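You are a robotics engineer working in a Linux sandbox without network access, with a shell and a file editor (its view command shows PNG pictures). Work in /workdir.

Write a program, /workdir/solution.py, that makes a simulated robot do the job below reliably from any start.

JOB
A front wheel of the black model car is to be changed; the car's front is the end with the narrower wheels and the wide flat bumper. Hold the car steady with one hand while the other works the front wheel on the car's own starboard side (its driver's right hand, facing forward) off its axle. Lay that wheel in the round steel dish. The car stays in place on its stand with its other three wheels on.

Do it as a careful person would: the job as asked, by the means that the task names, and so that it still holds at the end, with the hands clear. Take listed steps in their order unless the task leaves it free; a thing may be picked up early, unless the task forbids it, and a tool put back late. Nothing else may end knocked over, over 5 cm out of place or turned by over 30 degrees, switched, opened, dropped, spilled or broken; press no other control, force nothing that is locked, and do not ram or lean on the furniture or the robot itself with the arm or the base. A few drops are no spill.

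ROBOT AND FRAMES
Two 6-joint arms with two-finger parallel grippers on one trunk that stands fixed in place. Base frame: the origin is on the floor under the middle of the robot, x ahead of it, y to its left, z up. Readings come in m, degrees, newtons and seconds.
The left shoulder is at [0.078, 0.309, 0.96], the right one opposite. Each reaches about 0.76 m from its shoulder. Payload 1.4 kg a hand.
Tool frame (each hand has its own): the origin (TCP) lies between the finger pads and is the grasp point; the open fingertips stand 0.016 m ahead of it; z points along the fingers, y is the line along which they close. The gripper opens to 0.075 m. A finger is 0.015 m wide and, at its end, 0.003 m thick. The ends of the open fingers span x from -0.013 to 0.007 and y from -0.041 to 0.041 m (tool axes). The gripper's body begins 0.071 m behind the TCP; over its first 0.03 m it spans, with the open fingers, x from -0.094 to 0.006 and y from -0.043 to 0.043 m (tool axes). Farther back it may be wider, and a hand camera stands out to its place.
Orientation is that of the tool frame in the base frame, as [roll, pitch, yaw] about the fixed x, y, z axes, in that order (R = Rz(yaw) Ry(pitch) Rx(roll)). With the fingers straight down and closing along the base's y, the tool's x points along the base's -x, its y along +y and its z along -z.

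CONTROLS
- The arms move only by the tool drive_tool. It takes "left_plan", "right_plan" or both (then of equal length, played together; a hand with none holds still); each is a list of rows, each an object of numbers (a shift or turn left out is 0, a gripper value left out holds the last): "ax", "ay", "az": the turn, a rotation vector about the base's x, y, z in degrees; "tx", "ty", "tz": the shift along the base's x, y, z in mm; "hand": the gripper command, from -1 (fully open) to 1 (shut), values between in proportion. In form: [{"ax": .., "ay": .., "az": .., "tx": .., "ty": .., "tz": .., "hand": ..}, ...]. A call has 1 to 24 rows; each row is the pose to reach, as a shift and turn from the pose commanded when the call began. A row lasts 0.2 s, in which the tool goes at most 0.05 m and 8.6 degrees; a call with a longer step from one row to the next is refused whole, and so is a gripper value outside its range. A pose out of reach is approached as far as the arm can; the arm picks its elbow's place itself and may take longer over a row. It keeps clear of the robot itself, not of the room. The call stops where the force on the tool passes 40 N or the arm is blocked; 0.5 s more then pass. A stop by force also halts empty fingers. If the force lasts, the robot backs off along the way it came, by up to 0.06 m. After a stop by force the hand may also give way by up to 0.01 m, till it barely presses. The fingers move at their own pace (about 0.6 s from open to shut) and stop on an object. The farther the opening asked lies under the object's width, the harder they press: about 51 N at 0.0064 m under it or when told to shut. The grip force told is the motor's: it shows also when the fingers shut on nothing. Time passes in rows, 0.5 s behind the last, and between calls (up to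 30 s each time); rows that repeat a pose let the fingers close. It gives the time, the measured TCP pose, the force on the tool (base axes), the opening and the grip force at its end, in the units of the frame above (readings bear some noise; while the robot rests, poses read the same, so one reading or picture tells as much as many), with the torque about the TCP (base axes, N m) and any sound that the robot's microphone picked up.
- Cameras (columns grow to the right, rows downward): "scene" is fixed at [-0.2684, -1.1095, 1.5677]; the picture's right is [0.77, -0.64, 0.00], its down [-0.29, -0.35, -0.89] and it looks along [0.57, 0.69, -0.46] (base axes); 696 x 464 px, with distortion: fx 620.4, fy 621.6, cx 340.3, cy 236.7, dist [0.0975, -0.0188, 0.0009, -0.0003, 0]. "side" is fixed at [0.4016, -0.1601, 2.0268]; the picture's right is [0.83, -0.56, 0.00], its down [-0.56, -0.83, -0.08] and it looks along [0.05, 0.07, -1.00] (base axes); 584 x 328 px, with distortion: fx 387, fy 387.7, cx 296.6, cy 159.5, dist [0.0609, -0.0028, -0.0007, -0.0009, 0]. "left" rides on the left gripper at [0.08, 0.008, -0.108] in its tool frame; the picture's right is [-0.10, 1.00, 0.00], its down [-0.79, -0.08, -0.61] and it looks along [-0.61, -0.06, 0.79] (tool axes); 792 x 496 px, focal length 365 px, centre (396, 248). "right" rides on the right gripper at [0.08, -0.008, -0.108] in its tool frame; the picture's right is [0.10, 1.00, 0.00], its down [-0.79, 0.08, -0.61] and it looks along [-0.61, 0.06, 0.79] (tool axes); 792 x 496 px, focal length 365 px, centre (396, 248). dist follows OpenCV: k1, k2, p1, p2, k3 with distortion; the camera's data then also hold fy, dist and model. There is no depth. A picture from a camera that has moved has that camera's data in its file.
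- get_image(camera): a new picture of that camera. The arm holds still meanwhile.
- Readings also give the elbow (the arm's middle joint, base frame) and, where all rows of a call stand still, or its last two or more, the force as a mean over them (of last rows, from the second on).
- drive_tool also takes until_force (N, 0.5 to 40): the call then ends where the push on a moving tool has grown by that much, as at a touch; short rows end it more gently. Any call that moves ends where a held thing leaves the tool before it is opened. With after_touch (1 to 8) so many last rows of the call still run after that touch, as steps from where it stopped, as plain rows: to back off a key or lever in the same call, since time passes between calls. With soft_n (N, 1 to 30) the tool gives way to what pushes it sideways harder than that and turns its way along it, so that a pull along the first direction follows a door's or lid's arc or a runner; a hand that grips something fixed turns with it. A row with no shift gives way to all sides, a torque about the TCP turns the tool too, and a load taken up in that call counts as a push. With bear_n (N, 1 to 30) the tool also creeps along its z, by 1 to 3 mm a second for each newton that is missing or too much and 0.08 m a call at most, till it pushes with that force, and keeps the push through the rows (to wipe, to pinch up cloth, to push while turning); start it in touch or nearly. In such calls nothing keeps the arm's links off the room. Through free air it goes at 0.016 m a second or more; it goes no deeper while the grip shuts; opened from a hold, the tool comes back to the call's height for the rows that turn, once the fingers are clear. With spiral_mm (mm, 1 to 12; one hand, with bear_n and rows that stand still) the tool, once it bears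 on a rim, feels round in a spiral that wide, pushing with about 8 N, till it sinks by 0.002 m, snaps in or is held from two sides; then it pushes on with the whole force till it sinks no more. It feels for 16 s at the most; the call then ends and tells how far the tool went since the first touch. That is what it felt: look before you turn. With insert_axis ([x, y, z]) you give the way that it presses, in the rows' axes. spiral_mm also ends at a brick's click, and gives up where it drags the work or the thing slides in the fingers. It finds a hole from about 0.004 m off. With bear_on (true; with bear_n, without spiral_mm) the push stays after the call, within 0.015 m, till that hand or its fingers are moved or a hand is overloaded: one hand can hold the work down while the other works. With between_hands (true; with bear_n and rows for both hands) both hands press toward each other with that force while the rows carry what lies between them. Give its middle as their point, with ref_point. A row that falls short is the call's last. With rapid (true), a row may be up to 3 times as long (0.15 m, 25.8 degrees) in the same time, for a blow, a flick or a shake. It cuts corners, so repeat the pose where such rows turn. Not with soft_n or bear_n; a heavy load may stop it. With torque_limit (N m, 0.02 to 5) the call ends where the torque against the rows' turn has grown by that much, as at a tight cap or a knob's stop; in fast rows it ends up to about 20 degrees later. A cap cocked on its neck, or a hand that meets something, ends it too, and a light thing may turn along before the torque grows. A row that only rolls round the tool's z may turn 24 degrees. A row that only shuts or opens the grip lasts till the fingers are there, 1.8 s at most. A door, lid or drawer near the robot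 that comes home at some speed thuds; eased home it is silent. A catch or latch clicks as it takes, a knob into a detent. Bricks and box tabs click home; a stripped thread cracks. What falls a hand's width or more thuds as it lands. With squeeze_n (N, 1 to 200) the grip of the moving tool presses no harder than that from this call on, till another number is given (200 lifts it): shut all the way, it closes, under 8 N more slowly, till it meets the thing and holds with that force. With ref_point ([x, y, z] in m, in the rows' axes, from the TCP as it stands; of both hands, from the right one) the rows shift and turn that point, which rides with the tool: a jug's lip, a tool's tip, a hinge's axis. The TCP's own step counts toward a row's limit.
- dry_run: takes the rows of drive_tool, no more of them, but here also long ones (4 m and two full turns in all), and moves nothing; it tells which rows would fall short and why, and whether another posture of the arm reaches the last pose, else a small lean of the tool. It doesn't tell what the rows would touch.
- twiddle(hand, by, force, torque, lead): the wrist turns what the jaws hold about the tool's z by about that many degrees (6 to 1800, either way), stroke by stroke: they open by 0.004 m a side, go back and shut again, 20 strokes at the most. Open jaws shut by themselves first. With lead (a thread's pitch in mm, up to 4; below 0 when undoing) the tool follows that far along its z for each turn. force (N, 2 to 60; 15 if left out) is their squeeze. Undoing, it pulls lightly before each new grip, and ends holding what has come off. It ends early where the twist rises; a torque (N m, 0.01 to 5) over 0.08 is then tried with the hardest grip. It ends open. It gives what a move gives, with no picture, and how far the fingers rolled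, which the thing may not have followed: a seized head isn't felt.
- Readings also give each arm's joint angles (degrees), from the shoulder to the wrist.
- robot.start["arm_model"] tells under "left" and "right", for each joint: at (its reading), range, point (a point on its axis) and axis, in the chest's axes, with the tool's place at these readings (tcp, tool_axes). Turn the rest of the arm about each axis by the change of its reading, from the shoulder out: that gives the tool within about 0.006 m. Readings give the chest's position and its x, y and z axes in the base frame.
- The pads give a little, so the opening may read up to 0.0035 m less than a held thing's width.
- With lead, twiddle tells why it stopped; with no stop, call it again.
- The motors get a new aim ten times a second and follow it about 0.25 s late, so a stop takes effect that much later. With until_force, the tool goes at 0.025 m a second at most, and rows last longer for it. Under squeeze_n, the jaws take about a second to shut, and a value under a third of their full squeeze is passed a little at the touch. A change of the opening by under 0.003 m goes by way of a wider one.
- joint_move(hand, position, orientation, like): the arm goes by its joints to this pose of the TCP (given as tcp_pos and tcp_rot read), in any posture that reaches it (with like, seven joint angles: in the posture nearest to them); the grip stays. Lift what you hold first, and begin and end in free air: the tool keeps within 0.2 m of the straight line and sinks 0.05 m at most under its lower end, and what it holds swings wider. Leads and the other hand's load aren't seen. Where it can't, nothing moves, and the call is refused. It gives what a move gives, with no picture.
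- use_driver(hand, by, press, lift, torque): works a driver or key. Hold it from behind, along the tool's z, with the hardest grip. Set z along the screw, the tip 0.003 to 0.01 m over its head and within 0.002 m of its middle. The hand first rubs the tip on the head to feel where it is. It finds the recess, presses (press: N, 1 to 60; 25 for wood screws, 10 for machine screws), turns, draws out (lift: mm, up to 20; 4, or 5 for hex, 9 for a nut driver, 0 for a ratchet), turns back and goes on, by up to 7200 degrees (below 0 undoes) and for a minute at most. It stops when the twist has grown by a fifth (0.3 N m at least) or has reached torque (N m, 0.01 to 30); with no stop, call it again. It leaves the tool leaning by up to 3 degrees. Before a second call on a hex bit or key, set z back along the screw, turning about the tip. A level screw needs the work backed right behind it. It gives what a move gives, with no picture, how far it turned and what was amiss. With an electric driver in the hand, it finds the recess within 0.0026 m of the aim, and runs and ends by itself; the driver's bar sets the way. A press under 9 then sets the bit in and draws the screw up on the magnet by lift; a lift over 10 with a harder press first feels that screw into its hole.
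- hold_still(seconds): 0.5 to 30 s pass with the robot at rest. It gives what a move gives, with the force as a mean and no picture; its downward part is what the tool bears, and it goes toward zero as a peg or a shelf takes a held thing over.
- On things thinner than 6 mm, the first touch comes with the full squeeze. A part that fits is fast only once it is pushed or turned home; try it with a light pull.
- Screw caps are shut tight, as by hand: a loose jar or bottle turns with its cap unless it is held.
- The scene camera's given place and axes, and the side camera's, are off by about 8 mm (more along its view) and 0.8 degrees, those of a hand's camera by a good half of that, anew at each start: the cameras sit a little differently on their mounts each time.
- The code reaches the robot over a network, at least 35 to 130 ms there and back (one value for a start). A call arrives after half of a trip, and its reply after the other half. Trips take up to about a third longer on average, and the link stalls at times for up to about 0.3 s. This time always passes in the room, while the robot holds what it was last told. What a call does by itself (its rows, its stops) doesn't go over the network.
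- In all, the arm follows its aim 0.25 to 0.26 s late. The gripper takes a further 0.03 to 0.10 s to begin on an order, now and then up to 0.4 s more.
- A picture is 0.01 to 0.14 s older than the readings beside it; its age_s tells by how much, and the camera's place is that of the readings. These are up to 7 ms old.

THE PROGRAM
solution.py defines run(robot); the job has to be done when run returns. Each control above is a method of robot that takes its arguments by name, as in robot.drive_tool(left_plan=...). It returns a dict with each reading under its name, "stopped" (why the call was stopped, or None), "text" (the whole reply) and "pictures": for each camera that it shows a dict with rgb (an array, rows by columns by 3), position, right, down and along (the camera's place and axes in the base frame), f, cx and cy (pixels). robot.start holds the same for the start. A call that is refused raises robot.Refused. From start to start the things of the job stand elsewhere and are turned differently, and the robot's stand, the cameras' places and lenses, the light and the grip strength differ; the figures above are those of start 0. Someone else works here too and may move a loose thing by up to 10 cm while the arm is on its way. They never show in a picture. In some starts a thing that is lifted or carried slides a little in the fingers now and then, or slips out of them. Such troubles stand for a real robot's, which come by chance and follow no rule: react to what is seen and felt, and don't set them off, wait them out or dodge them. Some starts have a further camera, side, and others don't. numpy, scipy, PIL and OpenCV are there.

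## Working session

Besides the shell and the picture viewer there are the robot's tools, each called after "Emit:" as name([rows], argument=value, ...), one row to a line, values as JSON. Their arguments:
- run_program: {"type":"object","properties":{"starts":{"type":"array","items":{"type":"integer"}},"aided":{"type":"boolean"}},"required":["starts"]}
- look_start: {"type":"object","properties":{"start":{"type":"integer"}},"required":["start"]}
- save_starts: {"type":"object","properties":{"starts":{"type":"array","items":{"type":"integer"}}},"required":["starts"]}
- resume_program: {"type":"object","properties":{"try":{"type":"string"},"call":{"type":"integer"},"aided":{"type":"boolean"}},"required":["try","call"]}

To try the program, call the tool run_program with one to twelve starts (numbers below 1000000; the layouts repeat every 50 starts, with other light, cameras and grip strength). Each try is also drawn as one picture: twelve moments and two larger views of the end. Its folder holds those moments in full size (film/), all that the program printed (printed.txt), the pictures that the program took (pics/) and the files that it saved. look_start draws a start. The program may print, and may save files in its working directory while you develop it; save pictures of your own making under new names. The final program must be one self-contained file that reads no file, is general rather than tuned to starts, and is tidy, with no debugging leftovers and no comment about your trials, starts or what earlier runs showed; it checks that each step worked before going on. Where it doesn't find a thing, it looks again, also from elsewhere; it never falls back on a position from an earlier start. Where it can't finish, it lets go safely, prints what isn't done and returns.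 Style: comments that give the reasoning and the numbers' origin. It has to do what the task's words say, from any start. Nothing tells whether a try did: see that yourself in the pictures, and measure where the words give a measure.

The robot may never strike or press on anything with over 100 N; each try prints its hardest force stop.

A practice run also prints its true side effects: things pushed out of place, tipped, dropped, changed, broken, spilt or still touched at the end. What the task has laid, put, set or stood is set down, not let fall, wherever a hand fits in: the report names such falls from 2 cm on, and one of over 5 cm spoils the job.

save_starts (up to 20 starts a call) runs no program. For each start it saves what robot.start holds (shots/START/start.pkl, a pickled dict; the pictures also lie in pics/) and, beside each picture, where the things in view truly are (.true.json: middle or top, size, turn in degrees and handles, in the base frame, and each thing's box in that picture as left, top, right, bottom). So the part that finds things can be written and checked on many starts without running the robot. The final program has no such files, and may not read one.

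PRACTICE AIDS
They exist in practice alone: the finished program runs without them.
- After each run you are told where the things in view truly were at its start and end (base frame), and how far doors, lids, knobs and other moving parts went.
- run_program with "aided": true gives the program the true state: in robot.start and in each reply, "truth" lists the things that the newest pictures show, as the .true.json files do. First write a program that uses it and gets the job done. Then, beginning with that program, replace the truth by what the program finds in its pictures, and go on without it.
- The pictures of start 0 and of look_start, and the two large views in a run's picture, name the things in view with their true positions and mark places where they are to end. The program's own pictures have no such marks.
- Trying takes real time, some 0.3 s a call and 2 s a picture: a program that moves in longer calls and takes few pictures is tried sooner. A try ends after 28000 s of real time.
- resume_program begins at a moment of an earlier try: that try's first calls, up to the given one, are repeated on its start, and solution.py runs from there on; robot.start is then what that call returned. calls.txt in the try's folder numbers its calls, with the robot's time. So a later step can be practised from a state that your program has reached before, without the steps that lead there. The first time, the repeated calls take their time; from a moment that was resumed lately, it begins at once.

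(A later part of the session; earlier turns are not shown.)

```bash
cd /workdir && mkdir -p dev && cat > dev/common.py <<'E'
import pickle, json, glob, numpy as np
def load(s):
    st=pickle.load(open(f'/workdir/shots/{s}/start.pkl','rb'))
    T={}
    for f in sorted(glob.glob(f'/workdir/shots/{s}/pics/*.true.json')):
        for t in json.load(open(f))['things']:
            T.setdefault(t['name'],t)
    return st,T
E
cd dev && python3 -c "
from common import *
names=set()
for s in range(50):
    st,T=load(s)
    names|=set(T)
    c=T['model car'];w=T.get('front wheel',{});d=T.get('steel parts dish',{});a=T.get('right front axle',{})
    print(s,'car',c['centre'],c['yaw'],c['size'],'w',w.get('centre'),w.get('size'),'ax',a.get('axis'),'dish',d.get('centre'),d.get('size'),d.get('foot_top_z'),list(st['pictures']))
print(names)
for s in range(50):
    st,T=load(s)
    p=st['pictures']
    print(s,p['scene']['position'],p['scene']['rgb'].shape,p['scene']['f'],p['side']['position'],p['side']['rgb'].shape,p['side']['f'],p['right']['f'],p['right']['rgb'].shape,st['left_tcp_pos'],st['right_tcp_pos'],st['chest position'])
"
```

```text
0 car [0.584, 0.019, 0.936] -90.0 [0.428, 0.252, 0.122] w [0.478, -0.097, 0.896] [0.069, 0.069, 0.035] ax [-1.0, -0.06, 0.0] dish [0.536, -0.542, 0.871] [0.15, 0.146, 0.042] [0.85, 0.892] ['scene', 'right', 'left', 'side']
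1 car [0.584, 0.119, 0.936] -90.0 [0.428, 0.252, 0.122] w [0.478, 0.003, 0.896] [0.069, 0.069, 0.035] ax [-1.0, -0.06, 0.0] dish [0.559, -0.386, 0.871] [0.15, 0.146, 0.042] [0.85, 0.892] ['scene', 'right', 'left', 'side']
2 car [0.534, 0.019, 0.936] -90.0 [0.428, 0.252, 0.122] w [0.428, -0.097, 0.896] [0.069, 0.069, 0.035] ax [-1.0, -0.06, 0.0] dish [0.513, -0.467, 0.871] [0.15, 0.146, 0.042] [0.85, 0.892] ['scene', 'right', 'left', 'side']
3 car [0.584, 0.069, 0.936] -90.0 [0.428, 0.252, 0.122] w [0.478, -0.047, 0.896] [0.069, 0.069, 0.035] ax [-1.0, -0.06, 0.0] dish [0.603, -0.398, 0.871] [0.15, 0.146, 0.042] [0.85, 0.892] ['scene', 'right', 'left', 'side']
4 car [0.634, 0.069, 0.936] -90.0 [0.428, 0.252, 0.122] w [0.528, -0.047, 0.896] [0.069, 0.069, 0.035] ax None dish [0.66, -0.378, 0.871] [0.15, 0.146, 0.042] [0.85, 0.892] ['scene', 'right', 'left', 'side']
5 car [0.634, 0.069, 0.936] -90.0 [0.428, 0.252, 0.122] w [0.528, -0.047, 0.896] [0.069, 0.069, 0.035] ax [-1.0, -0.06, 0.0] dish [0.66, -0.441, 0.871] [0.15, 0.146, 0.042] [0.85, 0.892] ['scene', 'right', 'left', 'side']
6 car [0.534, 0.019, 0.936] -90.0 [0.428, 0.252, 0.122] w [0.428, -0.097, 0.896] [0.069, 0.069, 0.035] ax [-1.0, -0.06, 0.0] dish [0.529, -0.547, 0.871] [0.15, 0.146, 0.042] [0.85, 0.892] ['scene', 'right', 'left', 'side']
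7 car [0.534, 0.069, 0.936] -90.0 [0.428, 0.252, 0.122] w [0.428, -0.047, 0.896] [0.069, 0.069, 0.035] ax None dish [0.532, -0.392, 0.871] [0.15, 0.146, 0.042] [0.85, 0.892] ['scene', 'right', 'left', 'side']
8 car [0.534, 0.019, 0.936] -90.0 [0.428, 0.252, 0.122] w [0.428, -0.097, 0.896] [0.069, 0.069, 0.035] ax [-1.0, -0.06, 0.0] dish [0.544, -0.522, 0.871] [0.15, 0.146, 0.042] [0.85, 0.892] ['scene', 'right', 'left', 'side']
9 car [0.584, 0.069, 0.936] -90.0 [0.428, 0.252, 0.122] w [0.478, -0.047, 0.896] [0.069, 0.069, 0.035] ax None dish [0.539, -0.454, 0.871] [0.15, 0.146, 0.042] [0.85, 0.892] ['scene', 'right', 'left', 'side']
10 car [0.534, 0.019, 0.936] -90.0 [0.428, 0.252, 0.122] w [0.428, -0.097, 0.896] [0.069, 0.069, 0.035] ax [-1.0, -0.06, 0.0] dish [0.542, -0.512, 0.871] [0.15, 0.146, 0.042] [0.85, 0.892] ['scene', 'right', 'left', 'side']
11 car [0.634, 0.069, 0.936] -90.0 [0.428, 0.252, 0.122] w [0.528, -0.047, 0.896] [0.069, 0.069, 0.035] ax None dish [0.607, -0.418, 0.871] [0.15, 0.146, 0.042] [0.85, 0.892] ['scene', 'right', 'left', 'side']
12 car [0.584, 0.069, 0.936] -90.0 [0.428, 0.252, 0.122] w [0.478, -0.047, 0.896] [0.069, 0.069, 0.035] ax [-1.0, -0.06, 0.0] dish [0.585, -0.413, 0.871] [0.15, 0.146, 0.042] [0.85, 0.892] ['scene', 'right', 'left', 'side']
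13 car [0.584, 0.119, 0.936] -90.0 [0.428, 0.252, 0.122] w [0.478, 0.003, 0.896] [0.069, 0.069, 0.035] ax [-1.0, -0.06, 0.0] dish [0.697, -0.356, 0.871] [0.15, 0.146, 0.042] [0.85, 0.892] ['scene', 'right', 'left', 'side']
14 car [0.534, 0.069, 0.936] -90.0 [0.428, 0.252, 0.122] w [0.428, -0.047, 0.896] [0.069, 0.069, 0.035] ax [-1.0, -0.06, 0.0] dish [0.533, -0.405, 0.871] [0.15, 0.146, 0.042] [0.85, 0.892] ['scene', 'right', 'left', 'side']
15 car [0.634, 0.119, 0.936] -90.0 [0.428, 0.252, 0.122] w [0.528, 0.003, 0.896] [0.069, 0.069, 0.035] ax [-1.0, -0.06, 0.0] dish [0.633, -0.382, 0.871] [0.15, 0.146, 0.042] [0.85, 0.892] ['scene', 'right', 'left', 'side']
16 car [0.584, 0.069, 0.936] -90.0 [0.428, 0.252, 0.122] w [0.478, -0.047, 0.896] [0.069, 0.069, 0.035] ax [-1.0, -0.06, 0.0] dish [0.523, -0.449, 0.871] [0.15, 0.146, 0.042] [0.85, 0.892] ['scene', 'right', 'left', 'side']
17 car [0.584, 0.069, 0.936] -90.0 [0.428, 0.252, 0.122] w [0.478, -0.047, 0.896] [0.069, 0.069, 0.035] ax None dish [0.688, -0.385, 0.871] [0.15, 0.146, 0.042] [0.85, 0.892] ['scene', 'right', 'left', 'side']
18 car [0.584, 0.119, 0.936] -90.0 [0.428, 0.252, 0.122] w [0.478, 0.003, 0.896] [0.069, 0.069, 0.035] ax [-1.0, -0.06, 0.0] dish [0.607, -0.353, 0.871] [0.15, 0.146, 0.042] [0.85, 0.892] ['scene', 'right', 'left', 'side']
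19 car [0.584, 0.069, 0.936] -90.0 [0.428, 0.252, 0.122] w [0.478, -0.047, 0.896] [0.069, 0.069, 0.035] ax [-1.0, -0.06, 0.0] dish [0.578, -0.362, 0.871] [0.15, 0.146, 0.042] [0.85, 0.892] ['scene', 'right', 'left', 'side']
20 car [0.534, 0.069, 0.936] -90.0 [0.428, 0.252, 0.122] w [0.428, -0.047, 0.896] [0.069, 0.069, 0.035] ax [-1.0, -0.06, 0.0] dish [0.518, -0.363, 0.871] [0.15, 0.146, 0.042] [0.85, 0.892] ['scene', 'right', 'left', 'side']
21 car [0.634, 0.119, 0.936] -90.0 [0.428, 0.252, 0.122] w [0.528, 0.003, 0.896] [0.069, 0.069, 0.035] ax [-1.0, -0.06, 0.0] dish [0.567, -0.425, 0.871] [0.15, 0.146, 0.042] [0.85, 0.892] ['scene', 'right', 'left', 'side']
22 car [0.584, 0.019, 0.936] -90.0 [0.428, 0.252, 0.122] w [0.478, -0.097, 0.896] [0.069, 0.069, 0.035] ax [-1.0, -0.06, 0.0] dish [0.553, -0.465, 0.871] [0.15, 0.146, 0.042] [0.85, 0.892] ['scene', 'right', 'left', 'side']
23 car [0.584, 0.069, 0.936] -90.0 [0.428, 0.252, 0.122] w [0.478, -0.047, 0.896] [0.069, 0.069, 0.035] ax [-1.0, -0.06, 0.0] dish [0.582, -0.388, 0.871] [0.15, 0.146, 0.042] [0.85, 0.892] ['scene', 'right', 'left', 'side']
24 car [0.534, 0.019, 0.936] -90.0 [0.428, 0.252, 0.122] w [0.428, -0.097, 0.896] [0.069, 0.069, 0.035] ax [-1.0, -0.06, 0.0] dish [0.525, -0.418, 0.871] [0.15, 0.146, 0.042] [0.85, 0.892] ['scene', 'right', 'left', 'side']
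25 car [0.534, 0.119, 0.936] -90.0 [0.428, 0.252, 0.122] w [0.428, 0.003, 0.896] [0.069, 0.069, 0.035] ax None dish [0.474, -0.369, 0.871] [0.15, 0.146, 0.042] [0.85, 0.892] ['scene', 'right', 'left', 'side']
26 car [0.584, 0.019, 0.936] -90.0 [0.428, 0.252, 0.122] w [0.478, -0.097, 0.896] [0.069, 0.069, 0.035] ax [-1.0, -0.06, 0.0] dish [0.53, -0.525, 0.871] [0.15, 0.146, 0.042] [0.85, 0.892] ['scene', 'right', 'left', 'side']
27 car [0.534, 0.019, 0.936] -90.0 [0.428, 0.252, 0.122] w [0.428, -0.097, 0.896] [0.069, 0.069, 0.035] ax [-1.0, -0.06, 0.0] dish [0.488, -0.53, 0.871] [0.15, 0.146, 0.042] [0.85, 0.892] ['scene', 'right', 'left', 'side']
28 car [0.634, 0.069, 0.936] -90.0 [0.428, 0.252, 0.122] w [0.528, -0.047, 0.896] [0.069, 0.069, 0.035] ax [-1.0, -0.06, 0.0] dish [0.637, -0.421, 0.871] [0.15, 0.146, 0.042] [0.85, 0.892] ['scene', 'right', 'left', 'side']
29 car [0.584, 0.069, 0.936] -90.0 [0.428, 0.252, 0.122] w [0.478, -0.047, 0.896] [0.069, 0.069, 0.035] ax [-1.0, -0.06, 0.0] dish [0.522, -0.416, 0.871] [0.15, 0.146, 0.042] [0.85, 0.892] ['scene', 'right', 'left', 'side']
30 car [0.584, 0.069, 0.936] -90.0 [0.428, 0.252, 0.122] w [0.478, -0.047, 0.896] [0.069, 0.069, 0.035] ax [-1.0, -0.06, 0.0] dish [0.557, -0.411, 0.871] [0.15, 0.146, 0.042] [0.85, 0.892] ['scene', 'right', 'left', 'side']
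31 car [0.534, 0.019, 0.936] -90.0 [0.428, 0.252, 0.122] w [0.428, -0.097, 0.896] [0.069, 0.069, 0.035] ax [-1.0, -0.06, 0.0] dish [0.49, -0.535, 0.871] [0.15, 0.146, 0.042] [0.85, 0.892] ['scene', 'right', 'left', 'side']
32 car [0.534, 0.069, 0.936] -90.0 [0.428, 0.252, 0.122] w [0.428, -0.047, 0.896] [0.069, 0.069, 0.035] ax [-1.0, -0.06, 0.0] dish [0.564, -0.471, 0.871] [0.15, 0.146, 0.042] [0.85, 0.892] ['scene', 'right', 'left', 'side']
33 car [0.634, 0.119, 0.936] -90.0 [0.428, 0.252, 0.122] w [0.528, 0.003, 0.896] [0.069, 0.069, 0.035] ax [-1.0, -0.06, 0.0] dish [0.623, -0.402, 0.871] [0.15, 0.146, 0.042] [0.85, 0.892] ['scene', 'right', 'left', 'side']
34 car [0.584, 0.069, 0.936] -90.0 [0.428, 0.252, 0.122] w [0.478, -0.047, 0.896] [0.069, 0.069, 0.035] ax None dish [0.528, -0.396, 0.871] [0.15, 0.146, 0.042] [0.85, 0.892] ['scene', 'right', 'left', 'side']
35 car [0.584, 0.019, 0.936] -90.0 [0.428, 0.252, 0.122] w [0.478, -0.097, 0.896] [0.069, 0.069, 0.035] ax [-1.0, -0.06, 0.0] dish [0.635, -0.448, 0.871] [0.15, 0.146, 0.042] [0.85, 0.892] ['scene', 'right', 'left', 'side']
36 car [0.634, 0.069, 0.936] -90.0 [0.428, 0.252, 0.122] w [0.528, -0.047, 0.896] [0.069, 0.069, 0.035] ax [-1.0, -0.06, 0.0] dish [0.566, -0.486, 0.871] [0.15, 0.146, 0.042] [0.85, 0.892] ['scene', 'right', 'left', 'side']
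37 car [0.534, 0.069, 0.936] -90.0 [0.428, 0.252, 0.122] w [0.428, -0.047, 0.896] [0.069, 0.069, 0.035] ax [-1.0, -0.06, 0.0] dish [0.564, -0.447, 0.871] [0.15, 0.146, 0.042] [0.85, 0.892] ['scene', 'right', 'left', 'side']
38 car [0.584, 0.119, 0.936] -90.0 [0.428, 0.252, 0.122] w [0.478, 0.003, 0.896] [0.069, 0.069, 0.035] ax [-1.0, -0.06, 0.0] dish [0.586, -0.385, 0.871] [0.15, 0.146, 0.042] [0.85, 0.892] ['scene', 'right', 'left', 'side']
39 car [0.534, 0.069, 0.936] -90.0 [0.428, 0.252, 0.122] w [0.428, -0.047, 0.896] [0.069, 0.069, 0.035] ax [-1.0, -0.06, 0.0] dish [0.522, -0.392, 0.871] [0.15, 0.146, 0.042] [0.85, 0.892] ['scene', 'right', 'left', 'side']
40 car [0.534, 0.069, 0.936] -90.0 [0.428, 0.252, 0.122] w [0.428, -0.047, 0.896] [0.069, 0.069, 0.035] ax [-1.0, -0.06, 0.0] dish [0.485, -0.407, 0.871] [0.15, 0.146, 0.042] [0.85, 0.892] ['scene', 'right', 'left', 'side']
41 car [0.634, 0.019, 0.936] -90.0 [0.428, 0.252, 0.122] w [0.528, -0.097, 0.896] [0.069, 0.069, 0.035] ax [-1.0, -0.06, 0.0] dish [0.655, -0.466, 0.871] [0.15, 0.146, 0.042] [0.85, 0.892] ['scene', 'right', 'left', 'side']
42 car [0.534, 0.019, 0.936] -90.0 [0.428, 0.252, 0.122] w [0.428, -0.097, 0.896] [0.069, 0.069, 0.035] ax [-1.0, -0.06, 0.0] dish [0.583, -0.413, 0.871] [0.15, 0.146, 0.042] [0.85, 0.892] ['scene', 'right', 'left', 'side']
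43 car [0.584, 0.069, 0.936] -90.0 [0.428, 0.252, 0.122] w [0.478, -0.047, 0.896] [0.069, 0.069, 0.035] ax [-1.0, -0.06, 0.0] dish [0.61, -0.367, 0.871] [0.15, 0.146, 0.042] [0.85, 0.892] ['scene', 'right', 'left', 'side']
44 car [0.634, 0.069, 0.936] -90.0 [0.428, 0.252, 0.122] w [0.528, -0.047, 0.896] [0.069, 0.069, 0.035] ax [-1.0, -0.06, 0.0] dish [0.596, -0.429, 0.871] [0.15, 0.146, 0.042] [0.85, 0.892] ['scene', 'right', 'left', 'side']
45 car [0.584, 0.069, 0.936] -90.0 [0.428, 0.252, 0.122] w [0.478, -0.047, 0.896] [0.069, 0.069, 0.035] ax [-1.0, -0.06, 0.0] dish [0.614, -0.373, 0.871] [0.15, 0.146, 0.042] [0.85, 0.892] ['scene', 'right', 'left', 'side']
46 car [0.584, 0.069, 0.936] -90.0 [0.428, 0.252, 0.122] w [0.478, -0.047, 0.896] [0.069, 0.069, 0.035] ax [-1.0, -0.06, 0.0] dish [0.606, -0.392, 0.871] [0.15, 0.146, 0.042] [0.85, 0.892] ['scene', 'right', 'left', 'side']
47 car [0.634, 0.069, 0.936] -90.0 [0.428, 0.252, 0.122] w [0.528, -0.047, 0.896] [0.069, 0.069, 0.035] ax [-1.0, -0.06, 0.0] dish [0.679, -0.482, 0.871] [0.15, 0.146, 0.042] [0.85, 0.892] ['scene', 'right', 'left', 'side']
48 car [0.584, 0.019, 0.936] -90.0 [0.428, 0.252, 0.122] w [0.478, -0.097, 0.896] [0.069, 0.069, 0.035] ax [-1.0, -0.06, 0.0] dish [0.607, -0.482, 0.871] [0.15, 0.146, 0.042] [0.85, 0.892] ['scene', 'right', 'left', 'side']
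49 car [0.584, 0.119, 0.936] -90.0 [0.428, 0.252, 0.122] w [0.478, 0.003, 0.896] [0.069, 0.069, 0.035] ax [-1.0, -0.06, 0.0] dish [0.619, -0.423, 0.871] [0.15, 0.146, 0.042] [0.85, 0.892] ['scene', 'right', 'left', 'side']
{'sticky tape', 'battery pack', 'rear wheel', 'spur gear', 'car power switch', 'front wheel', 'red battery lead', 'cooling fan', 'steel parts dish', 'body clip', 'right rear axle', 'pinion gear', 'pliers', 'right front battery strap', 'car stand', 'pack A connector', 'pliers handle', 'black battery lead', 'right battery plug', 'right body post', 'model car', 'right rear battery strap', 'left body post', 'right front axle', 'right steering knuckle'}
0 [-0.2684 -1.1095  1.5677] (464, 696, 3) 620.4 [ 0.4016 -0.1601  2.0268] (328, 584, 3) 387.0 365.0 (496, 792, 3) [0.2766, 0.4417, 1.0117] [0.3052, -0.1366, 1.0144] [-0.0001, 0.0, 0.9601]
1 [-0.3844 -0.9332  1.2665] (464, 696, 3) 620.4 [ 0.2145 -0.0036  1.8649] (328, 584, 3) 446.1 365.0 (496, 792, 3) [0.2872, 0.1684, 1.0135] [0.2646, -0.067, 1.0144] [-0.0, 0.0003, 0.9601]
2 [-0.3424 -1.1434  1.2629] (464, 696, 3) 620.4 [0.0938 0.1052 1.9382] (328, 584, 3) 446.1 365.0 (496, 792, 3) [0.2792, 0.4404, 1.0117] [0.2933, -0.1616, 1.0138] [0.0001, -0.0002, 0.9601]
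3 [ 0.0126 -0.8578  1.1576] (464, 696, 3) 620.4 [0.1635 0.0255 1.936 ] (328, 584, 3) 446.1 365.0 (496, 792, 3) [0.2609, 0.4614, 1.0122] [0.3077, -0.1321, 1.0145] [-0.0, 0.0002, 0.96]
4 [0.2113 0.7274 1.2548] (464, 696, 3) 620.4 [0.2688 0.0427 1.8739] (328, 584, 3) 446.1 365.0 (496, 792, 3) [0.2513, 0.1052, 1.0141] [0.298, -0.1484, 1.0141] [0.0001, -0.0001, 0.96]
5 [-0.1278 -0.7701  1.1833] (464, 696, 3) 620.4 [ 0.55   -0.228   1.9293] (328, 584, 3) 282.9 365.0 (496, 792, 3) [0.2938, 0.1556, 1.0143] [0.2523, -0.1019, 1.0146] [0.0001, 0.0001, 0.9598]
6 [-0.2677 -0.8579  1.1645] (464, 696, 3) 550.2 [ 0.4533 -0.0321  2.0414] (328, 584, 3) 328.3 365.0 (496, 792, 3) [0.2789, 0.4395, 1.0117] [0.3039, -0.1357, 1.0141] [0.0002, 0.0, 0.96]
7 [-0.33   -0.9992  1.4469] (464, 696, 3) 620.4 [ 0.5502 -0.3312  2.2793] (328, 584, 3) 356.0 365.0 (496, 792, 3) [0.2614, 0.4615, 1.0117] [0.3027, -0.1404, 1.0147] [0.0001, 0.0001, 0.96]
8 [ 0.079  -1.2791  1.5543] (464, 696, 3) 620.4 [ 0.5621 -0.2127  2.0062] (328, 584, 3) 280.8 365.0 (496, 792, 3) [0.2787, 0.4389, 1.0204] [0.2918, -0.1603, 1.0136] [0.0002, 0.0001, 0.96]
9 [ 0.0733 -1.2244  1.5031] (464, 696, 3) 620.4 [0.4428 0.0723 1.9896] (328, 584, 3) 339.1 365.0 (496, 792, 3) [0.2617, 0.4614, 1.0125] [0.2928, -0.1582, 1.0142] [-0.0001, -0.0001, 0.9601]
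10 [-0.3991 -1.1449  1.2807] (464, 696, 3) 620.4 [ 0.4788 -0.3853  1.9255] (328, 584, 3) 282.5 365.0 (496, 792, 3) [0.2537, 0.1013, 1.0147] [0.2878, -0.1697, 1.0139] [-0.0, 0.0001, 0.96]
11 [-0.1888 -1.0738  1.2881] (464, 696, 3) 620.4 [ 0.5409 -0.2895  1.8718] (328, 584, 3) 305.3 365.0 (496, 792, 3) [0.3022, 0.1402, 1.0144] [0.2969, -0.1519, 1.0146] [0.0, 0.0002, 0.96]
12 [ 0.1203 -0.8909  1.3485] (464, 696, 3) 620.4 [ 0.204  -0.0207  1.9663] (328, 584, 3) 446.1 365.0 (496, 792, 3) [0.2611, 0.4617, 1.0125] [0.2539, -0.1018, 1.0143] [-0.0002, 0.0, 0.96]
13 [-0.0938 -0.7481  1.2148] (464, 696, 3) 620.4 [0.3532 0.0499 1.93  ] (328, 584, 3) 383.4 365.0 (496, 792, 3) [0.2929, 0.1571, 1.0144] [0.2621, -0.0785, 1.0144] [-0.0001, 0.0001, 0.96]
14 [-0.1625 -1.2117  1.2029] (464, 696, 3) 620.4 [ 0.4583 -0.1857  1.9158] (328, 584, 3) 368.7 365.0 (496, 792, 3) [0.3066, 0.1341, 1.0143] [0.2584, -0.0842, 1.0141] [0.0002, -0.0, 0.96]
15 [-0.1643 -1.0516  1.513 ] (464, 696, 3) 620.4 [ 0.0548 -0.0713  2.2742] (328, 584, 3) 446.1 365.0 (496, 792, 3) [0.2468, 0.4804, 1.0121] [0.2524, -0.1061, 1.0134] [-0.0001, 0.0001, 0.9599]
16 [-0.7315 -1.1827  1.3569] (464, 696, 3) 620.4 [ 0.5248 -0.3141  1.8759] (328, 584, 3) 295.2 365.0 (496, 792, 3) [0.2957, 0.1561, 1.0139] [0.3072, -0.1325, 1.0142] [0.0, -0.0, 0.96]
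17 [-0.3562 -0.9997  1.3308] (464, 696, 3) 620.4 [ 0.557  -0.0618  2.0072] (328, 584, 3) 364.0 365.0 (496, 792, 3) [0.2611, 0.4616, 1.0123] [0.2984, -0.1471, 1.014] [-0.0002, -0.0001, 0.9599]
18 [ 0.2516 -0.8868  1.3347] (464, 696, 3) 620.4 [0.5297 0.0919 1.9118] (328, 584, 3) 314.6 365.0 (496, 792, 3) [0.2845, 0.1729, 1.0133] [0.2618, -0.0684, 1.0136] [0.0001, -0.0001, 0.96]
19 [ 0.0204 -0.7364  1.3416] (464, 696, 3) 620.4 [0.3701 0.011  1.8642] (328, 584, 3) 416.2 365.0 (496, 792, 3) [0.3002, 0.1484, 1.0138] [0.257, -0.0937, 1.0139] [0.0001, -0.0001, 0.9599]
20 [-1.0000e-03  6.1320e-01  1.3303e+00] (464, 696, 3) 620.4 [ 0.491  -0.1895  2.232 ] (328, 584, 3) 424.2 365.0 (496, 792, 3) [0.3, 0.1449, 1.015] [0.3029, -0.1386, 1.0144] [0.0002, 0.0, 0.9599]
21 [ 0.0501 -0.8074  1.3271] (464, 696, 3) 620.4 [ 0.2591 -0.1005  1.8834] (328, 584, 3) 446.1 365.0 (496, 792, 3) [0.2912, 0.16, 1.0144] [0.2644, -0.0717, 1.014] [-0.0002, -0.0001, 0.9599]
22 [-0.1361 -1.2342  1.2407] (464, 696, 3) 620.4 [ 0.2288 -0.2748  1.9436] (328, 584, 3) 446.1 365.0 (496, 792, 3) [0.2764, 0.4407, 1.0147] [0.298, -0.1467, 1.0134] [0.0, 0.0, 0.9602]
23 [ 0.0317 -1.1398  1.4968] (464, 696, 3) 620.4 [0.207  0.0349 1.8451] (328, 584, 3) 446.1 365.0 (496, 792, 3) [0.3041, 0.1352, 1.0148] [0.2531, -0.1001, 1.0145] [-0.0001, 0.0001, 0.96]
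24 [-0.5116 -0.9111  1.2439] (464, 696, 3) 620.4 [ 0.1214 -0.0155  1.9194] (328, 584, 3) 446.1 365.0 (496, 792, 3) [0.2792, 0.4394, 1.0102] [0.2914, -0.1612, 1.0142] [0.0002, -0.0001, 0.9601]
25 [ 0.0949 -0.8115  1.34  ] (464, 696, 3) 620.4 [0.4763 0.0725 1.8785] (328, 584, 3) 446.1 365.0 (496, 792, 3) [0.2888, 0.1645, 1.0142] [0.2574, -0.0923, 1.0146] [0.0001, 0.0, 0.96]
26 [-0.3172 -1.1347  1.2663] (464, 696, 3) 620.4 [ 0.5588 -0.204   1.9126] (328, 584, 3) 345.4 365.0 (496, 792, 3) [0.2543, 0.0957, 1.0146] [0.2927, -0.1581, 1.0138] [-0.0, -0.0, 0.9599]
27 [-0.7162 -1.3534  1.4728] (464, 696, 3) 620.4 [0.0776 0.0948 1.9458] (328, 584, 3) 446.1 365.0 (496, 792, 3) [0.2779, 0.4396, 1.0131] [0.2408, -0.1259, 1.0342] [-0.0, 0.0001, 0.9601]
28 [ 0.0976 -0.9122  1.2   ] (464, 696, 3) 620.4 [ 0.4559 -0.3037  1.9072] (328, 584, 3) 412.7 365.0 (496, 792, 3) [0.3037, 0.1379, 1.0141] [0.3014, -0.1396, 1.0142] [0.0001, 0.0002, 0.9602]
29 [-0.4059 -0.9402  1.1986] (464, 696, 3) 620.4 [ 0.1775 -0.1857  2.1957] (328, 584, 3) 446.1 365.0 (496, 792, 3) [0.3041, 0.1354, 1.0145] [0.2519, -0.1072, 1.0134] [-0.0, -0.0001, 0.96]
30 [0.0616 0.6569 1.197 ] (464, 696, 3) 620.4 [ 0.4113 -0.2089  1.8889] (328, 584, 3) 446.1 365.0 (496, 792, 3) [0.3047, 0.14, 1.0143] [0.2594, -0.0868, 1.0139] [0.0002, -0.0002, 0.9599]
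31 [-0.4065 -1.1547  1.243 ] (464, 696, 3) 620.4 [0.1233 0.0139 1.9747] (328, 584, 3) 446.1 365.0 (496, 792, 3) [0.2794, 0.4401, 1.0117] [0.3043, -0.139, 1.0155] [-0.0001, 0.0001, 0.9601]
32 [-0.4695 -1.0666  1.2284] (464, 696, 3) 620.4 [ 0.3154 -0.222   1.9527] (328, 584, 3) 446.1 365.0 (496, 792, 3) [0.2944, 0.1539, 1.0142] [0.2576, -0.091, 1.0142] [0.0001, 0.0001, 0.96]
33 [-0.1002 -1.1389  1.4133] (464, 696, 3) 620.4 [ 0.4354 -0.1518  1.9951] (328, 584, 3) 338.2 365.0 (496, 792, 3) [0.2477, 0.4803, 1.013] [0.2521, -0.107, 1.0138] [-0.0001, 0.0001, 0.96]
34 [-0.2206 -0.6703  1.1657] (464, 696, 3) 536.8 [ 0.1511 -0.1696  2.274 ] (328, 584, 3) 446.1 365.0 (496, 792, 3) [0.2617, 0.4615, 1.0112] [0.2979, -0.1496, 1.0147] [0.0002, 0.0, 0.96]
35 [-0.1798 -1.1714  1.419 ] (464, 696, 3) 620.4 [ 0.4911 -0.3218  1.9877] (328, 584, 3) 330.9 365.0 (496, 792, 3) [0.2765, 0.4414, 1.0124] [0.3022, -0.1418, 1.0146] [-0.0001, 0.0002, 0.9599]
36 [ 0.0016 -0.881   1.1763] (464, 696, 3) 619.2 [ 0.3976 -0.009   1.9038] (328, 584, 3) 414.1 365.0 (496, 792, 3) [0.292, 0.1592, 1.0139] [0.3006, -0.1436, 1.0144] [-0.0001, -0.0001, 0.96]
37 [-0.117   0.7933  1.1709] (464, 696, 3) 620.4 [ 0.4232 -0.1198  2.0223] (328, 584, 3) 252.8 365.0 (496, 792, 3) [0.2611, 0.461, 1.0135] [0.3076, -0.1322, 1.0142] [0.0, -0.0002, 0.9602]
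38 [-0.1059 -0.7246  1.3393] (464, 696, 3) 620.4 [ 0.4588 -0.2204  1.9243] (328, 584, 3) 302.9 365.0 (496, 792, 3) [0.2998, 0.149, 1.0143] [0.2608, -0.0775, 1.0142] [0.0001, 0.0001, 0.9599]
39 [ 0.0016 -0.881   1.1769] (464, 696, 3) 620.4 [ 0.4144 -0.245   1.8969] (328, 584, 3) 311.4 365.0 (496, 792, 3) [0.3034, 0.1404, 1.0142] [0.2584, -0.0891, 1.0146] [0.0002, 0.0001, 0.96]
40 [-0.0273 -0.8283  1.2225] (464, 696, 3) 620.4 [ 0.4513 -0.2551  1.8731] (328, 584, 3) 304.9 365.0 (496, 792, 3) [0.3016, 0.1419, 1.0145] [0.2587, -0.0877, 1.0144] [-0.0001, -0.0001, 0.96]
41 [-0.3363 -1.047   1.3687] (464, 696, 3) 620.4 [0.0929 0.0944 2.1863] (328, 584, 3) 446.1 365.0 (496, 792, 3) [0.2521, 0.1017, 1.0143] [0.2957, -0.1512, 1.0135] [-0.0001, 0.0, 0.9601]
42 [-0.5181 -0.9411  1.2543] (464, 696, 3) 620.4 [ 0.3962 -0.2238  1.9743] (328, 584, 3) 366.8 365.0 (496, 792, 3) [0.2774, 0.4387, 1.0112] [0.281, -0.1791, 1.0138] [0.0, -0.0003, 0.9602]
43 [-0.0844 -0.734   1.2253] (464, 696, 3) 620.4 [ 0.1392 -0.044   1.8297] (328, 584, 3) 446.1 365.0 (496, 792, 3) [0.3017, 0.1356, 1.0132] [0.3065, -0.1341, 1.0137] [0.0001, 0.0, 0.9602]
44 [-0.0046 -0.7568  1.3191] (464, 696, 3) 620.4 [ 0.2071 -0.1981  1.8365] (328, 584, 3) 446.1 365.0 (496, 792, 3) [0.3004, 0.1457, 1.0146] [0.2581, -0.0906, 1.014] [0.0001, 0.0, 0.9601]
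45 [ 0.0655 -0.8895  1.1588] (464, 696, 3) 620.4 [ 0.1868 -0.1716  1.8677] (328, 584, 3) 446.1 365.0 (496, 792, 3) [0.2964, 0.1532, 1.0132] [0.2528, -0.1036, 1.0132] [0.0, 0.0001, 0.9597]
46 [-0.4218 -1.4431  1.3492] (464, 696, 3) 620.4 [ 0.1912 -0.0473  1.9439] (328, 584, 3) 446.1 365.0 (496, 792, 3) [0.2616, 0.4614, 1.0123] [0.2992, -0.1461, 1.0139] [-0.0, -0.0001, 0.9601]
47 [ 0.1997 -0.9456  1.3959] (464, 696, 3) 620.4 [ 0.4307 -0.1318  2.028 ] (328, 584, 3) 446.1 365.0 (496, 792, 3) [0.2616, 0.4615, 1.0116] [0.2986, -0.1472, 1.014] [-0.0, -0.0001, 0.9601]
48 [-0.1488 -1.277   1.2192] (464, 696, 3) 620.4 [ 0.2237 -0.2746  1.9798] (328, 584, 3) 446.1 365.0 (496, 792, 3) [0.2776, 0.4418, 1.0107] [0.3059, -0.1324, 1.014] [-0.0001, 0.0, 0.96]
49 [-0.4238  0.9539  1.3528] (464, 696, 3) 620.4 [0.1482 0.1183 1.9594] (328, 584, 3) 446.1 365.0 (496, 792, 3) [0.2452, 0.4818, 1.0122] [0.2523, -0.1065, 1.0132] [-0.0002, -0.0, 0.9598]
```

```bash
cd /workdir/dev && python3 -c "
from common import *
import cv2
seen={}
for s in range(50):
    st,T=load(s)
    c=np.array(T['front wheel']['centre'])
    for n,t in T.items():
        seen.setdefault(n,[]).append((s,np.round(np.array(t['centre'])-c,3).tolist(),t.get('size'),t.get('yaw'),t.get('foot_top_z'),t.get('axis'),t.get('shut_open'), None if 'pivot' not in t else np.round(np.array(t['pivot'])-c,3).tolist()))
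for n,v in seen.items():
    print(n,len(v))
    for x in v[:(50 if n=='pliers' else 3)]: print('   ',x)
for cam in ['scene','side','right']:
  for k in range(2):
    ims=[load(s)[0]['pictures'][cam]['rgb'] for s in range(k*9,k*9+9)]
    g=np.vstack([np.hstack(ims[i*3:i*3+3]) for i in range(3)])
    cv2.imwrite(f'/workdir/pics/grid_{cam}{k}.png',g[...,::-1])
"
```

```text
model car 50
    (0, [0.106, 0.116, 0.04], [0.428, 0.252, 0.122], -90.0, [0.875, 0.997], None, None, None)
    (1, [0.106, 0.116, 0.04], [0.428, 0.252, 0.122], -90.0, [0.875, 0.997], None, None, None)
    (2, [0.106, 0.116, 0.04], [0.428, 0.252, 0.122], -90.0, [0.875, 0.997], None, None, None)
right front axle 43
    (0, [-0.006, 0.0, 0.0], None, None, None, [-1.0, -0.06, 0.0], [0.0, 360.0], [-0.006, -0.001, 0.0])
    (1, [-0.006, 0.0, 0.0], None, None, None, [-1.0, -0.06, 0.0], [0.0, 360.0], [-0.006, -0.001, 0.0])
    (2, [-0.006, 0.0, 0.0], None, None, None, [-1.0, -0.06, 0.0], [0.0, 360.0], [-0.006, -0.001, 0.0])
steel parts dish 50
    (0, [0.058, -0.445, -0.025], [0.15, 0.146, 0.042], 64.0, [0.85, 0.892], None, None, None)
    (1, [0.081, -0.389, -0.025], [0.15, 0.146, 0.042], -175.0, [0.85, 0.892], None, None, None)
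    (2, [0.085, -0.37, -0.025], [0.15, 0.146, 0.042], -146.0, [0.85, 0.892], None, None, None)
front wheel 50
    (0, [0.0, 0.0, 0.0], [0.069, 0.069, 0.035], -86.0, [0.862, 0.931], None, None, None)
    (1, [0.0, 0.0, 0.0], [0.069, 0.069, 0.035], -86.0, [0.862, 0.931], None, None, None)
    (2, [0.0, 0.0, 0.0], [0.069, 0.069, 0.035], -86.0, [0.862, 0.931], None, None, None)
body clip 37
    (0, [0.053, -0.049, 0.018], [0.007, 0.002, 0.025], -65.0, [0.913, 0.915], None, None, None)
    (2, [0.053, -0.049, 0.018], [0.007, 0.002, 0.025], -65.0, [0.913, 0.915], None, None, None)
    (3, [0.053, -0.049, 0.018], [0.007, 0.002, 0.025], -65.0, [0.913, 0.915], None, None, None)
red battery lead 36
    (0, [0.016, 0.076, 0.012], None, None, None, None, None, None)
    (1, [0.016, 0.076, 0.012], None, None, None, None, None, None)
    (4, [0.016, 0.076, 0.012], None, None, None, None, None, None)
pliers 45
    (0, [0.018, -0.13, -0.039], [0.164, 0.037, 0.015], -153.0, [0.85, 0.865], None, None, None)
    (1, [0.018, -0.13, -0.039], [0.164, 0.037, 0.015], -153.0, [0.85, 0.865], None, None, None)
    (2, [0.018, -0.13, -0.039], [0.164, 0.037, 0.015], -153.0, [0.85, 0.865], None, None, None)
    (3, [0.018, -0.13, -0.039], [0.164, 0.037, 0.015], -153.0, [0.85, 0.865], None, None, None)
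    (4, [0.018, -0.13, -0.039], [0.164, 0.037, 0.015], -153.0, [0.85, 0.865], None, None, None)
    (6, [0.018, -0.13, -0.039], [0.164, 0.037, 0.015], -153.0, [0.85, 0.865], None, None, None)
    (7, [0.018, -0.13, -0.039], [0.164, 0.037, 0.015], -153.0, [0.85, 0.865], None, None, None)
    (8, [0.018, -0.13, -0.039], [0.164, 0.037, 0.015], -153.0, [0.85, 0.865], None, None, None)
    (9, [0.018, -0.13, -0.039], [0.164, 0.037, 0.015], -153.0, [0.85, 0.865], None, None, None)
    (10, [0.018, -0.13, -0.039], [0.164, 0.037, 0.015], -153.0, [0.85, 0.865], None, None, None)
    (11, [0.018, -0.13, -0.039], [0.164, 0.037, 0.015], -153.0, [0.85, 0.865], None, None, None)
    (12, [0.018, -0.13, -0.039], [0.164, 0.037, 0.015], -153.0, [0.85, 0.865], None, None, None)
    (13, [0.018, -0.13, -0.039], [0.164, 0.037, 0.015], -153.0, [0.85, 0.865], None, None, None)
    (15, [0.018, -0.13, -0.039], [0.164, 0.037, 0.015], -153.0, [0.85, 0.865], None, None, None)
    (16, [0.018, -0.13, -0.039], [0.164, 0.037, 0.015], -153.0, [0.85, 0.865], None, None, None)
    (17, [0.018, -0.13, -0.039], [0.164, 0.037, 0.015], -153.0, [0.85, 0.865], None, None, None)
    (18, [0.018, -0.13, -0.039], [0.164, 0.037, 0.015], -153.0, [0.85, 0.865], None, None, None)
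    (20, [0.018, -0.13, -0.039], [0.164, 0.037, 0.015], -153.0, [0.85, 0.865], None, None, None)
    (22, [0.018, -0.13, -0.039], [0.164, 0.037, 0.015], -153.0, [0.85, 0.865], None, None, None)
    (23, [0.018, -0.13, -0.039], [0.164, 0.037, 0.015], -153.0, [0.85, 0.865], None, None, None)
    (24, [0.018, -0.13, -0.039], [0.164, 0.037, 0.015], -153.0, [0.85, 0.865], None, None, None)
    (25, [0.018, -0.13, -0.039], [0.164, 0.037, 0.015], -153.0, [0.85, 0.865], None, None, None)
    (26, [0.018, -0.13, -0.039], [0.164, 0.037, 0.015], -153.0, [0.85, 0.865], None, None, None)
    (27, [0.018, -0.13, -0.039], [0.164, 0.037, 0.015], -153.0, [0.85, 0.865], None, None, None)
    (28, [0.018, -0.13, -0.039], [0.164, 0.037, 0.015], -153.0, [0.85, 0.865], None, None, None)
    (29, [0.018, -0.13, -0.039], [0.164, 0.037, 0.015], -153.0, [0.85, 0.865], None, None, None)
    (30, [0.018, -0.13, -0.039], [0.164, 0.037, 0.015], -153.0, [0.85, 0.865], None, None, None)
    (31, [0.018, -0.13, -0.039], [0.164, 0.037, 0.015], -153.0, [0.85, 0.865], None, None, None)
    (32, [0.018, -0.13, -0.039], [0.164, 0.037, 0.015], -153.0, [0.85, 0.865], None, None, None)
    (33, [0.018, -0.13, -0.039], [0.164, 0.037, 0.015], -153.0, [0.85, 0.865], None, None, None)
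    (34, [0.018, -0.13, -0.039], [0.164, 0.037, 0.015], -153.0, [0.85, 0.865], None, None, None)
    (35, [0.018, -0.13, -0.039], [0.164, 0.037, 0.015], -153.0, [0.85, 0.865], None, None, None)
    (36, [0.018, -0.13, -0.039], [0.164, 0.037, 0.015], -153.0, [0.85, 0.865], None, None, None)
    (37, [0.018, -0.13, -0.039], [0.164, 0.037, 0.015], -153.0, [0.85, 0.865], None, None, None)
    (38, [0.018, -0.13, -0.039], [0.164, 0.037, 0.015], -153.0, [0.85, 0.865], None, None, None)
    (39, [0.018, -0.13, -0.039], [0.164, 0.037, 0.015], -153.0, [0.85, 0.865], None, None, None)
    (40, [0.018, -0.13, -0.039], [0.164, 0.037, 0.015], -153.0, [0.85, 0.865], None, None, None)
    (41, [0.018, -0.13, -0.039], [0.164, 0.037, 0.015], -153.0, [0.85, 0.865], None, None, None)
    (42, [0.018, -0.13, -0.039], [0.164, 0.037, 0.015], -153.0, [0.85, 0.865], None, None, None)
    (43, [0.018, -0.13, -0.039], [0.164, 0.037, 0.015], -153.0, [0.85, 0.865], None, None, None)
    (45, [0.018, -0.13, -0.039], [0.164, 0.037, 0.015], -153.0, [0.85, 0.865], None, None, None)
    (46, [0.018, -0.13, -0.039], [0.164, 0.037, 0.015], -153.0, [0.85, 0.865], None, None, None)
    (47, [0.018, -0.13, -0.039], [0.164, 0.037, 0.015], -153.0, [0.85, 0.865], None, None, None)
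    (48, [0.018, -0.13, -0.039], [0.164, 0.037, 0.015], -153.0, [0.85, 0.865], None, None, None)
    (49, [0.018, -0.13, -0.039], [0.164, 0.037, 0.015], -153.0, [0.85, 0.865], None, None, None)
right body post 32
    (0, [0.057, -0.048, 0.013], None, None, None, [0.0, 0.0, 1.0], [-90.0, 90.0], [0.057, -0.048, 0.018])
    (2, [0.057, -0.048, 0.013], None, None, None, [0.0, 0.0, 1.0], [-90.0, 90.0], [0.057, -0.048, 0.018])
    (3, [0.057, -0.048, 0.013], None, None, None, [0.0, 0.0, 1.0], [-90.0, 90.0], [0.057, -0.048, 0.018])
right front battery strap 50
    (0, [0.021, 0.087, -0.001], [0.021, 0.059, 0.035], -90.0, [0.878, 0.912], None, None, None)
    (1, [0.021, 0.087, -0.001], [0.021, 0.059, 0.035], -90.0, [0.878, 0.912], None, None, None)
    (2, [0.021, 0.087, -0.001], [0.021, 0.059, 0.035], -90.0, [0.878, 0.912], None, None, None)
right battery plug 45
    (0, [0.016, 0.107, 0.011], [0.014, 0.006, 0.02], 3.0, [0.904, 0.911], None, None, None)
    (1, [0.016, 0.107, 0.011], [0.014, 0.006, 0.02], 3.0, [0.904, 0.911], None, None, None)
    (2, [0.016, 0.107, 0.011], [0.014, 0.006, 0.02], 3.0, [0.904, 0.911], None, None, None)
pliers handle 33
    (0, [0.011, -0.161, -0.038], None, None, None, [0.0, 0.0, 1.0], [0.0, 32.0], [0.059, -0.119, -0.039])
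    (2, [0.011, -0.161, -0.038], None, None, None, [0.0, 0.0, 1.0], [0.0, 32.0], [0.059, -0.119, -0.039])
    (3, [0.011, -0.161, -0.038], None, None, None, [0.0, 0.0, 1.0], [0.0, 32.0], [0.06, -0.119, -0.039])
pack A connector 49
    (0, [0.015, 0.131, 0.011], None, None, None, [-1.0, -0.06, 0.0], [0.0, 40.0], [0.013, 0.158, 0.011])
    (1, [0.015, 0.131, 0.011], None, None, None, [-1.0, -0.06, 0.0], [0.0, 40.0], [0.013, 0.158, 0.011])
    (2, [0.015, 0.131, 0.011], None, None, None, [-1.0, -0.06, 0.0], [0.0, 40.0], [0.013, 0.158, 0.011])
battery pack 48
    (0, [0.01, 0.145, 0.004], [0.163, 0.06, 0.045], -87.0, [0.878, 0.923], None, None, None)
    (1, [0.01, 0.145, 0.004], [0.163, 0.06, 0.045], -87.0, [0.878, 0.923], None, None, None)
    (2, [0.01, 0.145, 0.004], [0.163, 0.06, 0.045], -87.0, [0.878, 0.923], None, None, None)
right rear battery strap 36
    (0, [0.015, 0.18, 0.0], [0.021, 0.059, 0.036], -90.0, [0.878, 0.914], None, None, None)
    (1, [0.015, 0.18, 0.0], [0.021, 0.059, 0.036], -90.0, [0.878, 0.914], None, None, None)
    (2, [0.015, 0.18, 0.0], [0.021, 0.059, 0.036], -90.0, [0.878, 0.914], None, None, None)
rear wheel 50
    (0, [-0.016, 0.291, 0.005], [0.072, 0.072, 0.06], -86.0, [0.865, 0.937], None, None, None)
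    (1, [-0.016, 0.291, 0.005], [0.072, 0.072, 0.06], -86.0, [0.865, 0.937], None, None, None)
    (2, [-0.016, 0.291, 0.005], [0.072, 0.072, 0.06], -86.0, [0.865, 0.937], None, None, None)
left body post 14
    (0, [0.148, -0.044, 0.013], None, None, None, [0.0, 0.0, 1.0], [-90.0, 90.0], [0.148, -0.044, 0.018])
    (2, [0.148, -0.044, 0.013], None, None, None, [0.0, 0.0, 1.0], [-90.0, 90.0], [0.148, -0.044, 0.018])
    (3, [0.148, -0.044, 0.013], None, None, None, [0.0, 0.0, 1.0], [-90.0, 90.0], [0.148, -0.044, 0.018])
black battery lead 27
    (1, [0.022, 0.076, 0.013], None, None, None, None, None, None)
    (4, [0.022, 0.076, 0.013], None, None, None, None, None, None)
    (5, [0.022, 0.076, 0.013], None, None, None, None, None, None)
right steering knuckle 23
    (1, [0.006, 0.0, 0.0], None, None, None, [0.0, 0.0, 1.0], [-14.0, 14.0], [0.006, 0.0, 0.0])
    (5, [0.006, 0.0, 0.0], None, None, None, [0.0, 0.0, 1.0], [-14.0, 14.0], [0.006, 0.0, 0.0])
    (12, [0.006, 0.0, 0.0], None, None, None, [0.0, 0.0, 1.0], [-14.0, 14.0], [0.006, 0.0, 0.0])
pinion gear 26
    (1, [0.045, 0.215, 0.014], None, None, None, [1.0, 0.06, 0.0], [0.0, 360.0], [0.041, 0.215, 0.014])
    (4, [0.045, 0.215, 0.014], None, None, None, [1.0, 0.06, 0.0], [0.0, 360.0], [0.041, 0.215, 0.014])
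    (5, [0.045, 0.215, 0.014], None, None, None, [1.0, 0.06, 0.0], [0.0, 360.0], [0.041, 0.215, 0.014])
spur gear 22
    (1, [0.04, 0.248, 0.01], None, None, None, [1.0, 0.06, 0.0], [0.0, 360.0], [0.038, 0.248, 0.01])
    (5, [0.04, 0.248, 0.01], None, None, None, [1.0, 0.06, 0.0], [0.0, 360.0], [0.038, 0.248, 0.01])
    (10, [0.04, 0.248, 0.01], None, None, None, [1.0, 0.06, 0.0], [0.0, 360.0], [0.038, 0.248, 0.01])
car power switch 4
    (3, [0.062, 0.084, 0.019], None, None, None, [0.06, -1.0, 0.0], [0.0, 0.004], None)
    (25, [0.062, 0.084, 0.019], None, None, None, [0.06, -1.0, 0.0], [0.0, 0.004], None)
    (42, [0.062, 0.084, 0.019], None, None, None, [0.06, -1.0, 0.0], [0.0, 0.004], None)
right rear axle 10
    (5, [-0.02, 0.291, 0.005], None, None, None, [-1.0, -0.06, 0.0], [0.0, 360.0], [-0.02, 0.291, 0.005])
    (12, [-0.02, 0.291, 0.005], None, None, None, [-1.0, -0.06, 0.0], [0.0, 360.0], [-0.02, 0.291, 0.005])
    (14, [-0.02, 0.291, 0.005], None, None, None, [-1.0, -0.06, 0.0], [0.0, 360.0], [-0.02, 0.291, 0.005])
car stand 3
    (6, [0.094, 0.115, -0.033], [0.188, 0.153, 0.023], -90.0, [0.851, 0.875], None, None, None)
    (8, [0.094, 0.115, -0.033], [0.188, 0.153, 0.023], -90.0, [0.851, 0.875], None, None, None)
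    (48, [0.094, 0.115, -0.033], [0.188, 0.153, 0.023], -90.0, [0.851, 0.875], None, None, None)
sticky tape 1
    (8, [0.127, 0.451, -0.037], [0.03, 0.031, 0.018], -86.0, [0.85, 0.868], None, None, None)
cooling fan 5
    (14, [0.094, 0.133, 0.02], None, None, None, [0.0, 0.0, 1.0], [0.0, 360.0], [0.094, 0.133, 0.025])
    (22, [0.094, 0.133, 0.02], None, None, None, [0.0, 0.0, 1.0], [0.0, 360.0], [0.094, 0.133, 0.025])
    (23, [0.094, 0.133, 0.02], None, None, None, [0.0, 0.0, 1.0], [0.0, 360.0], [0.094, 0.133, 0.025])
```

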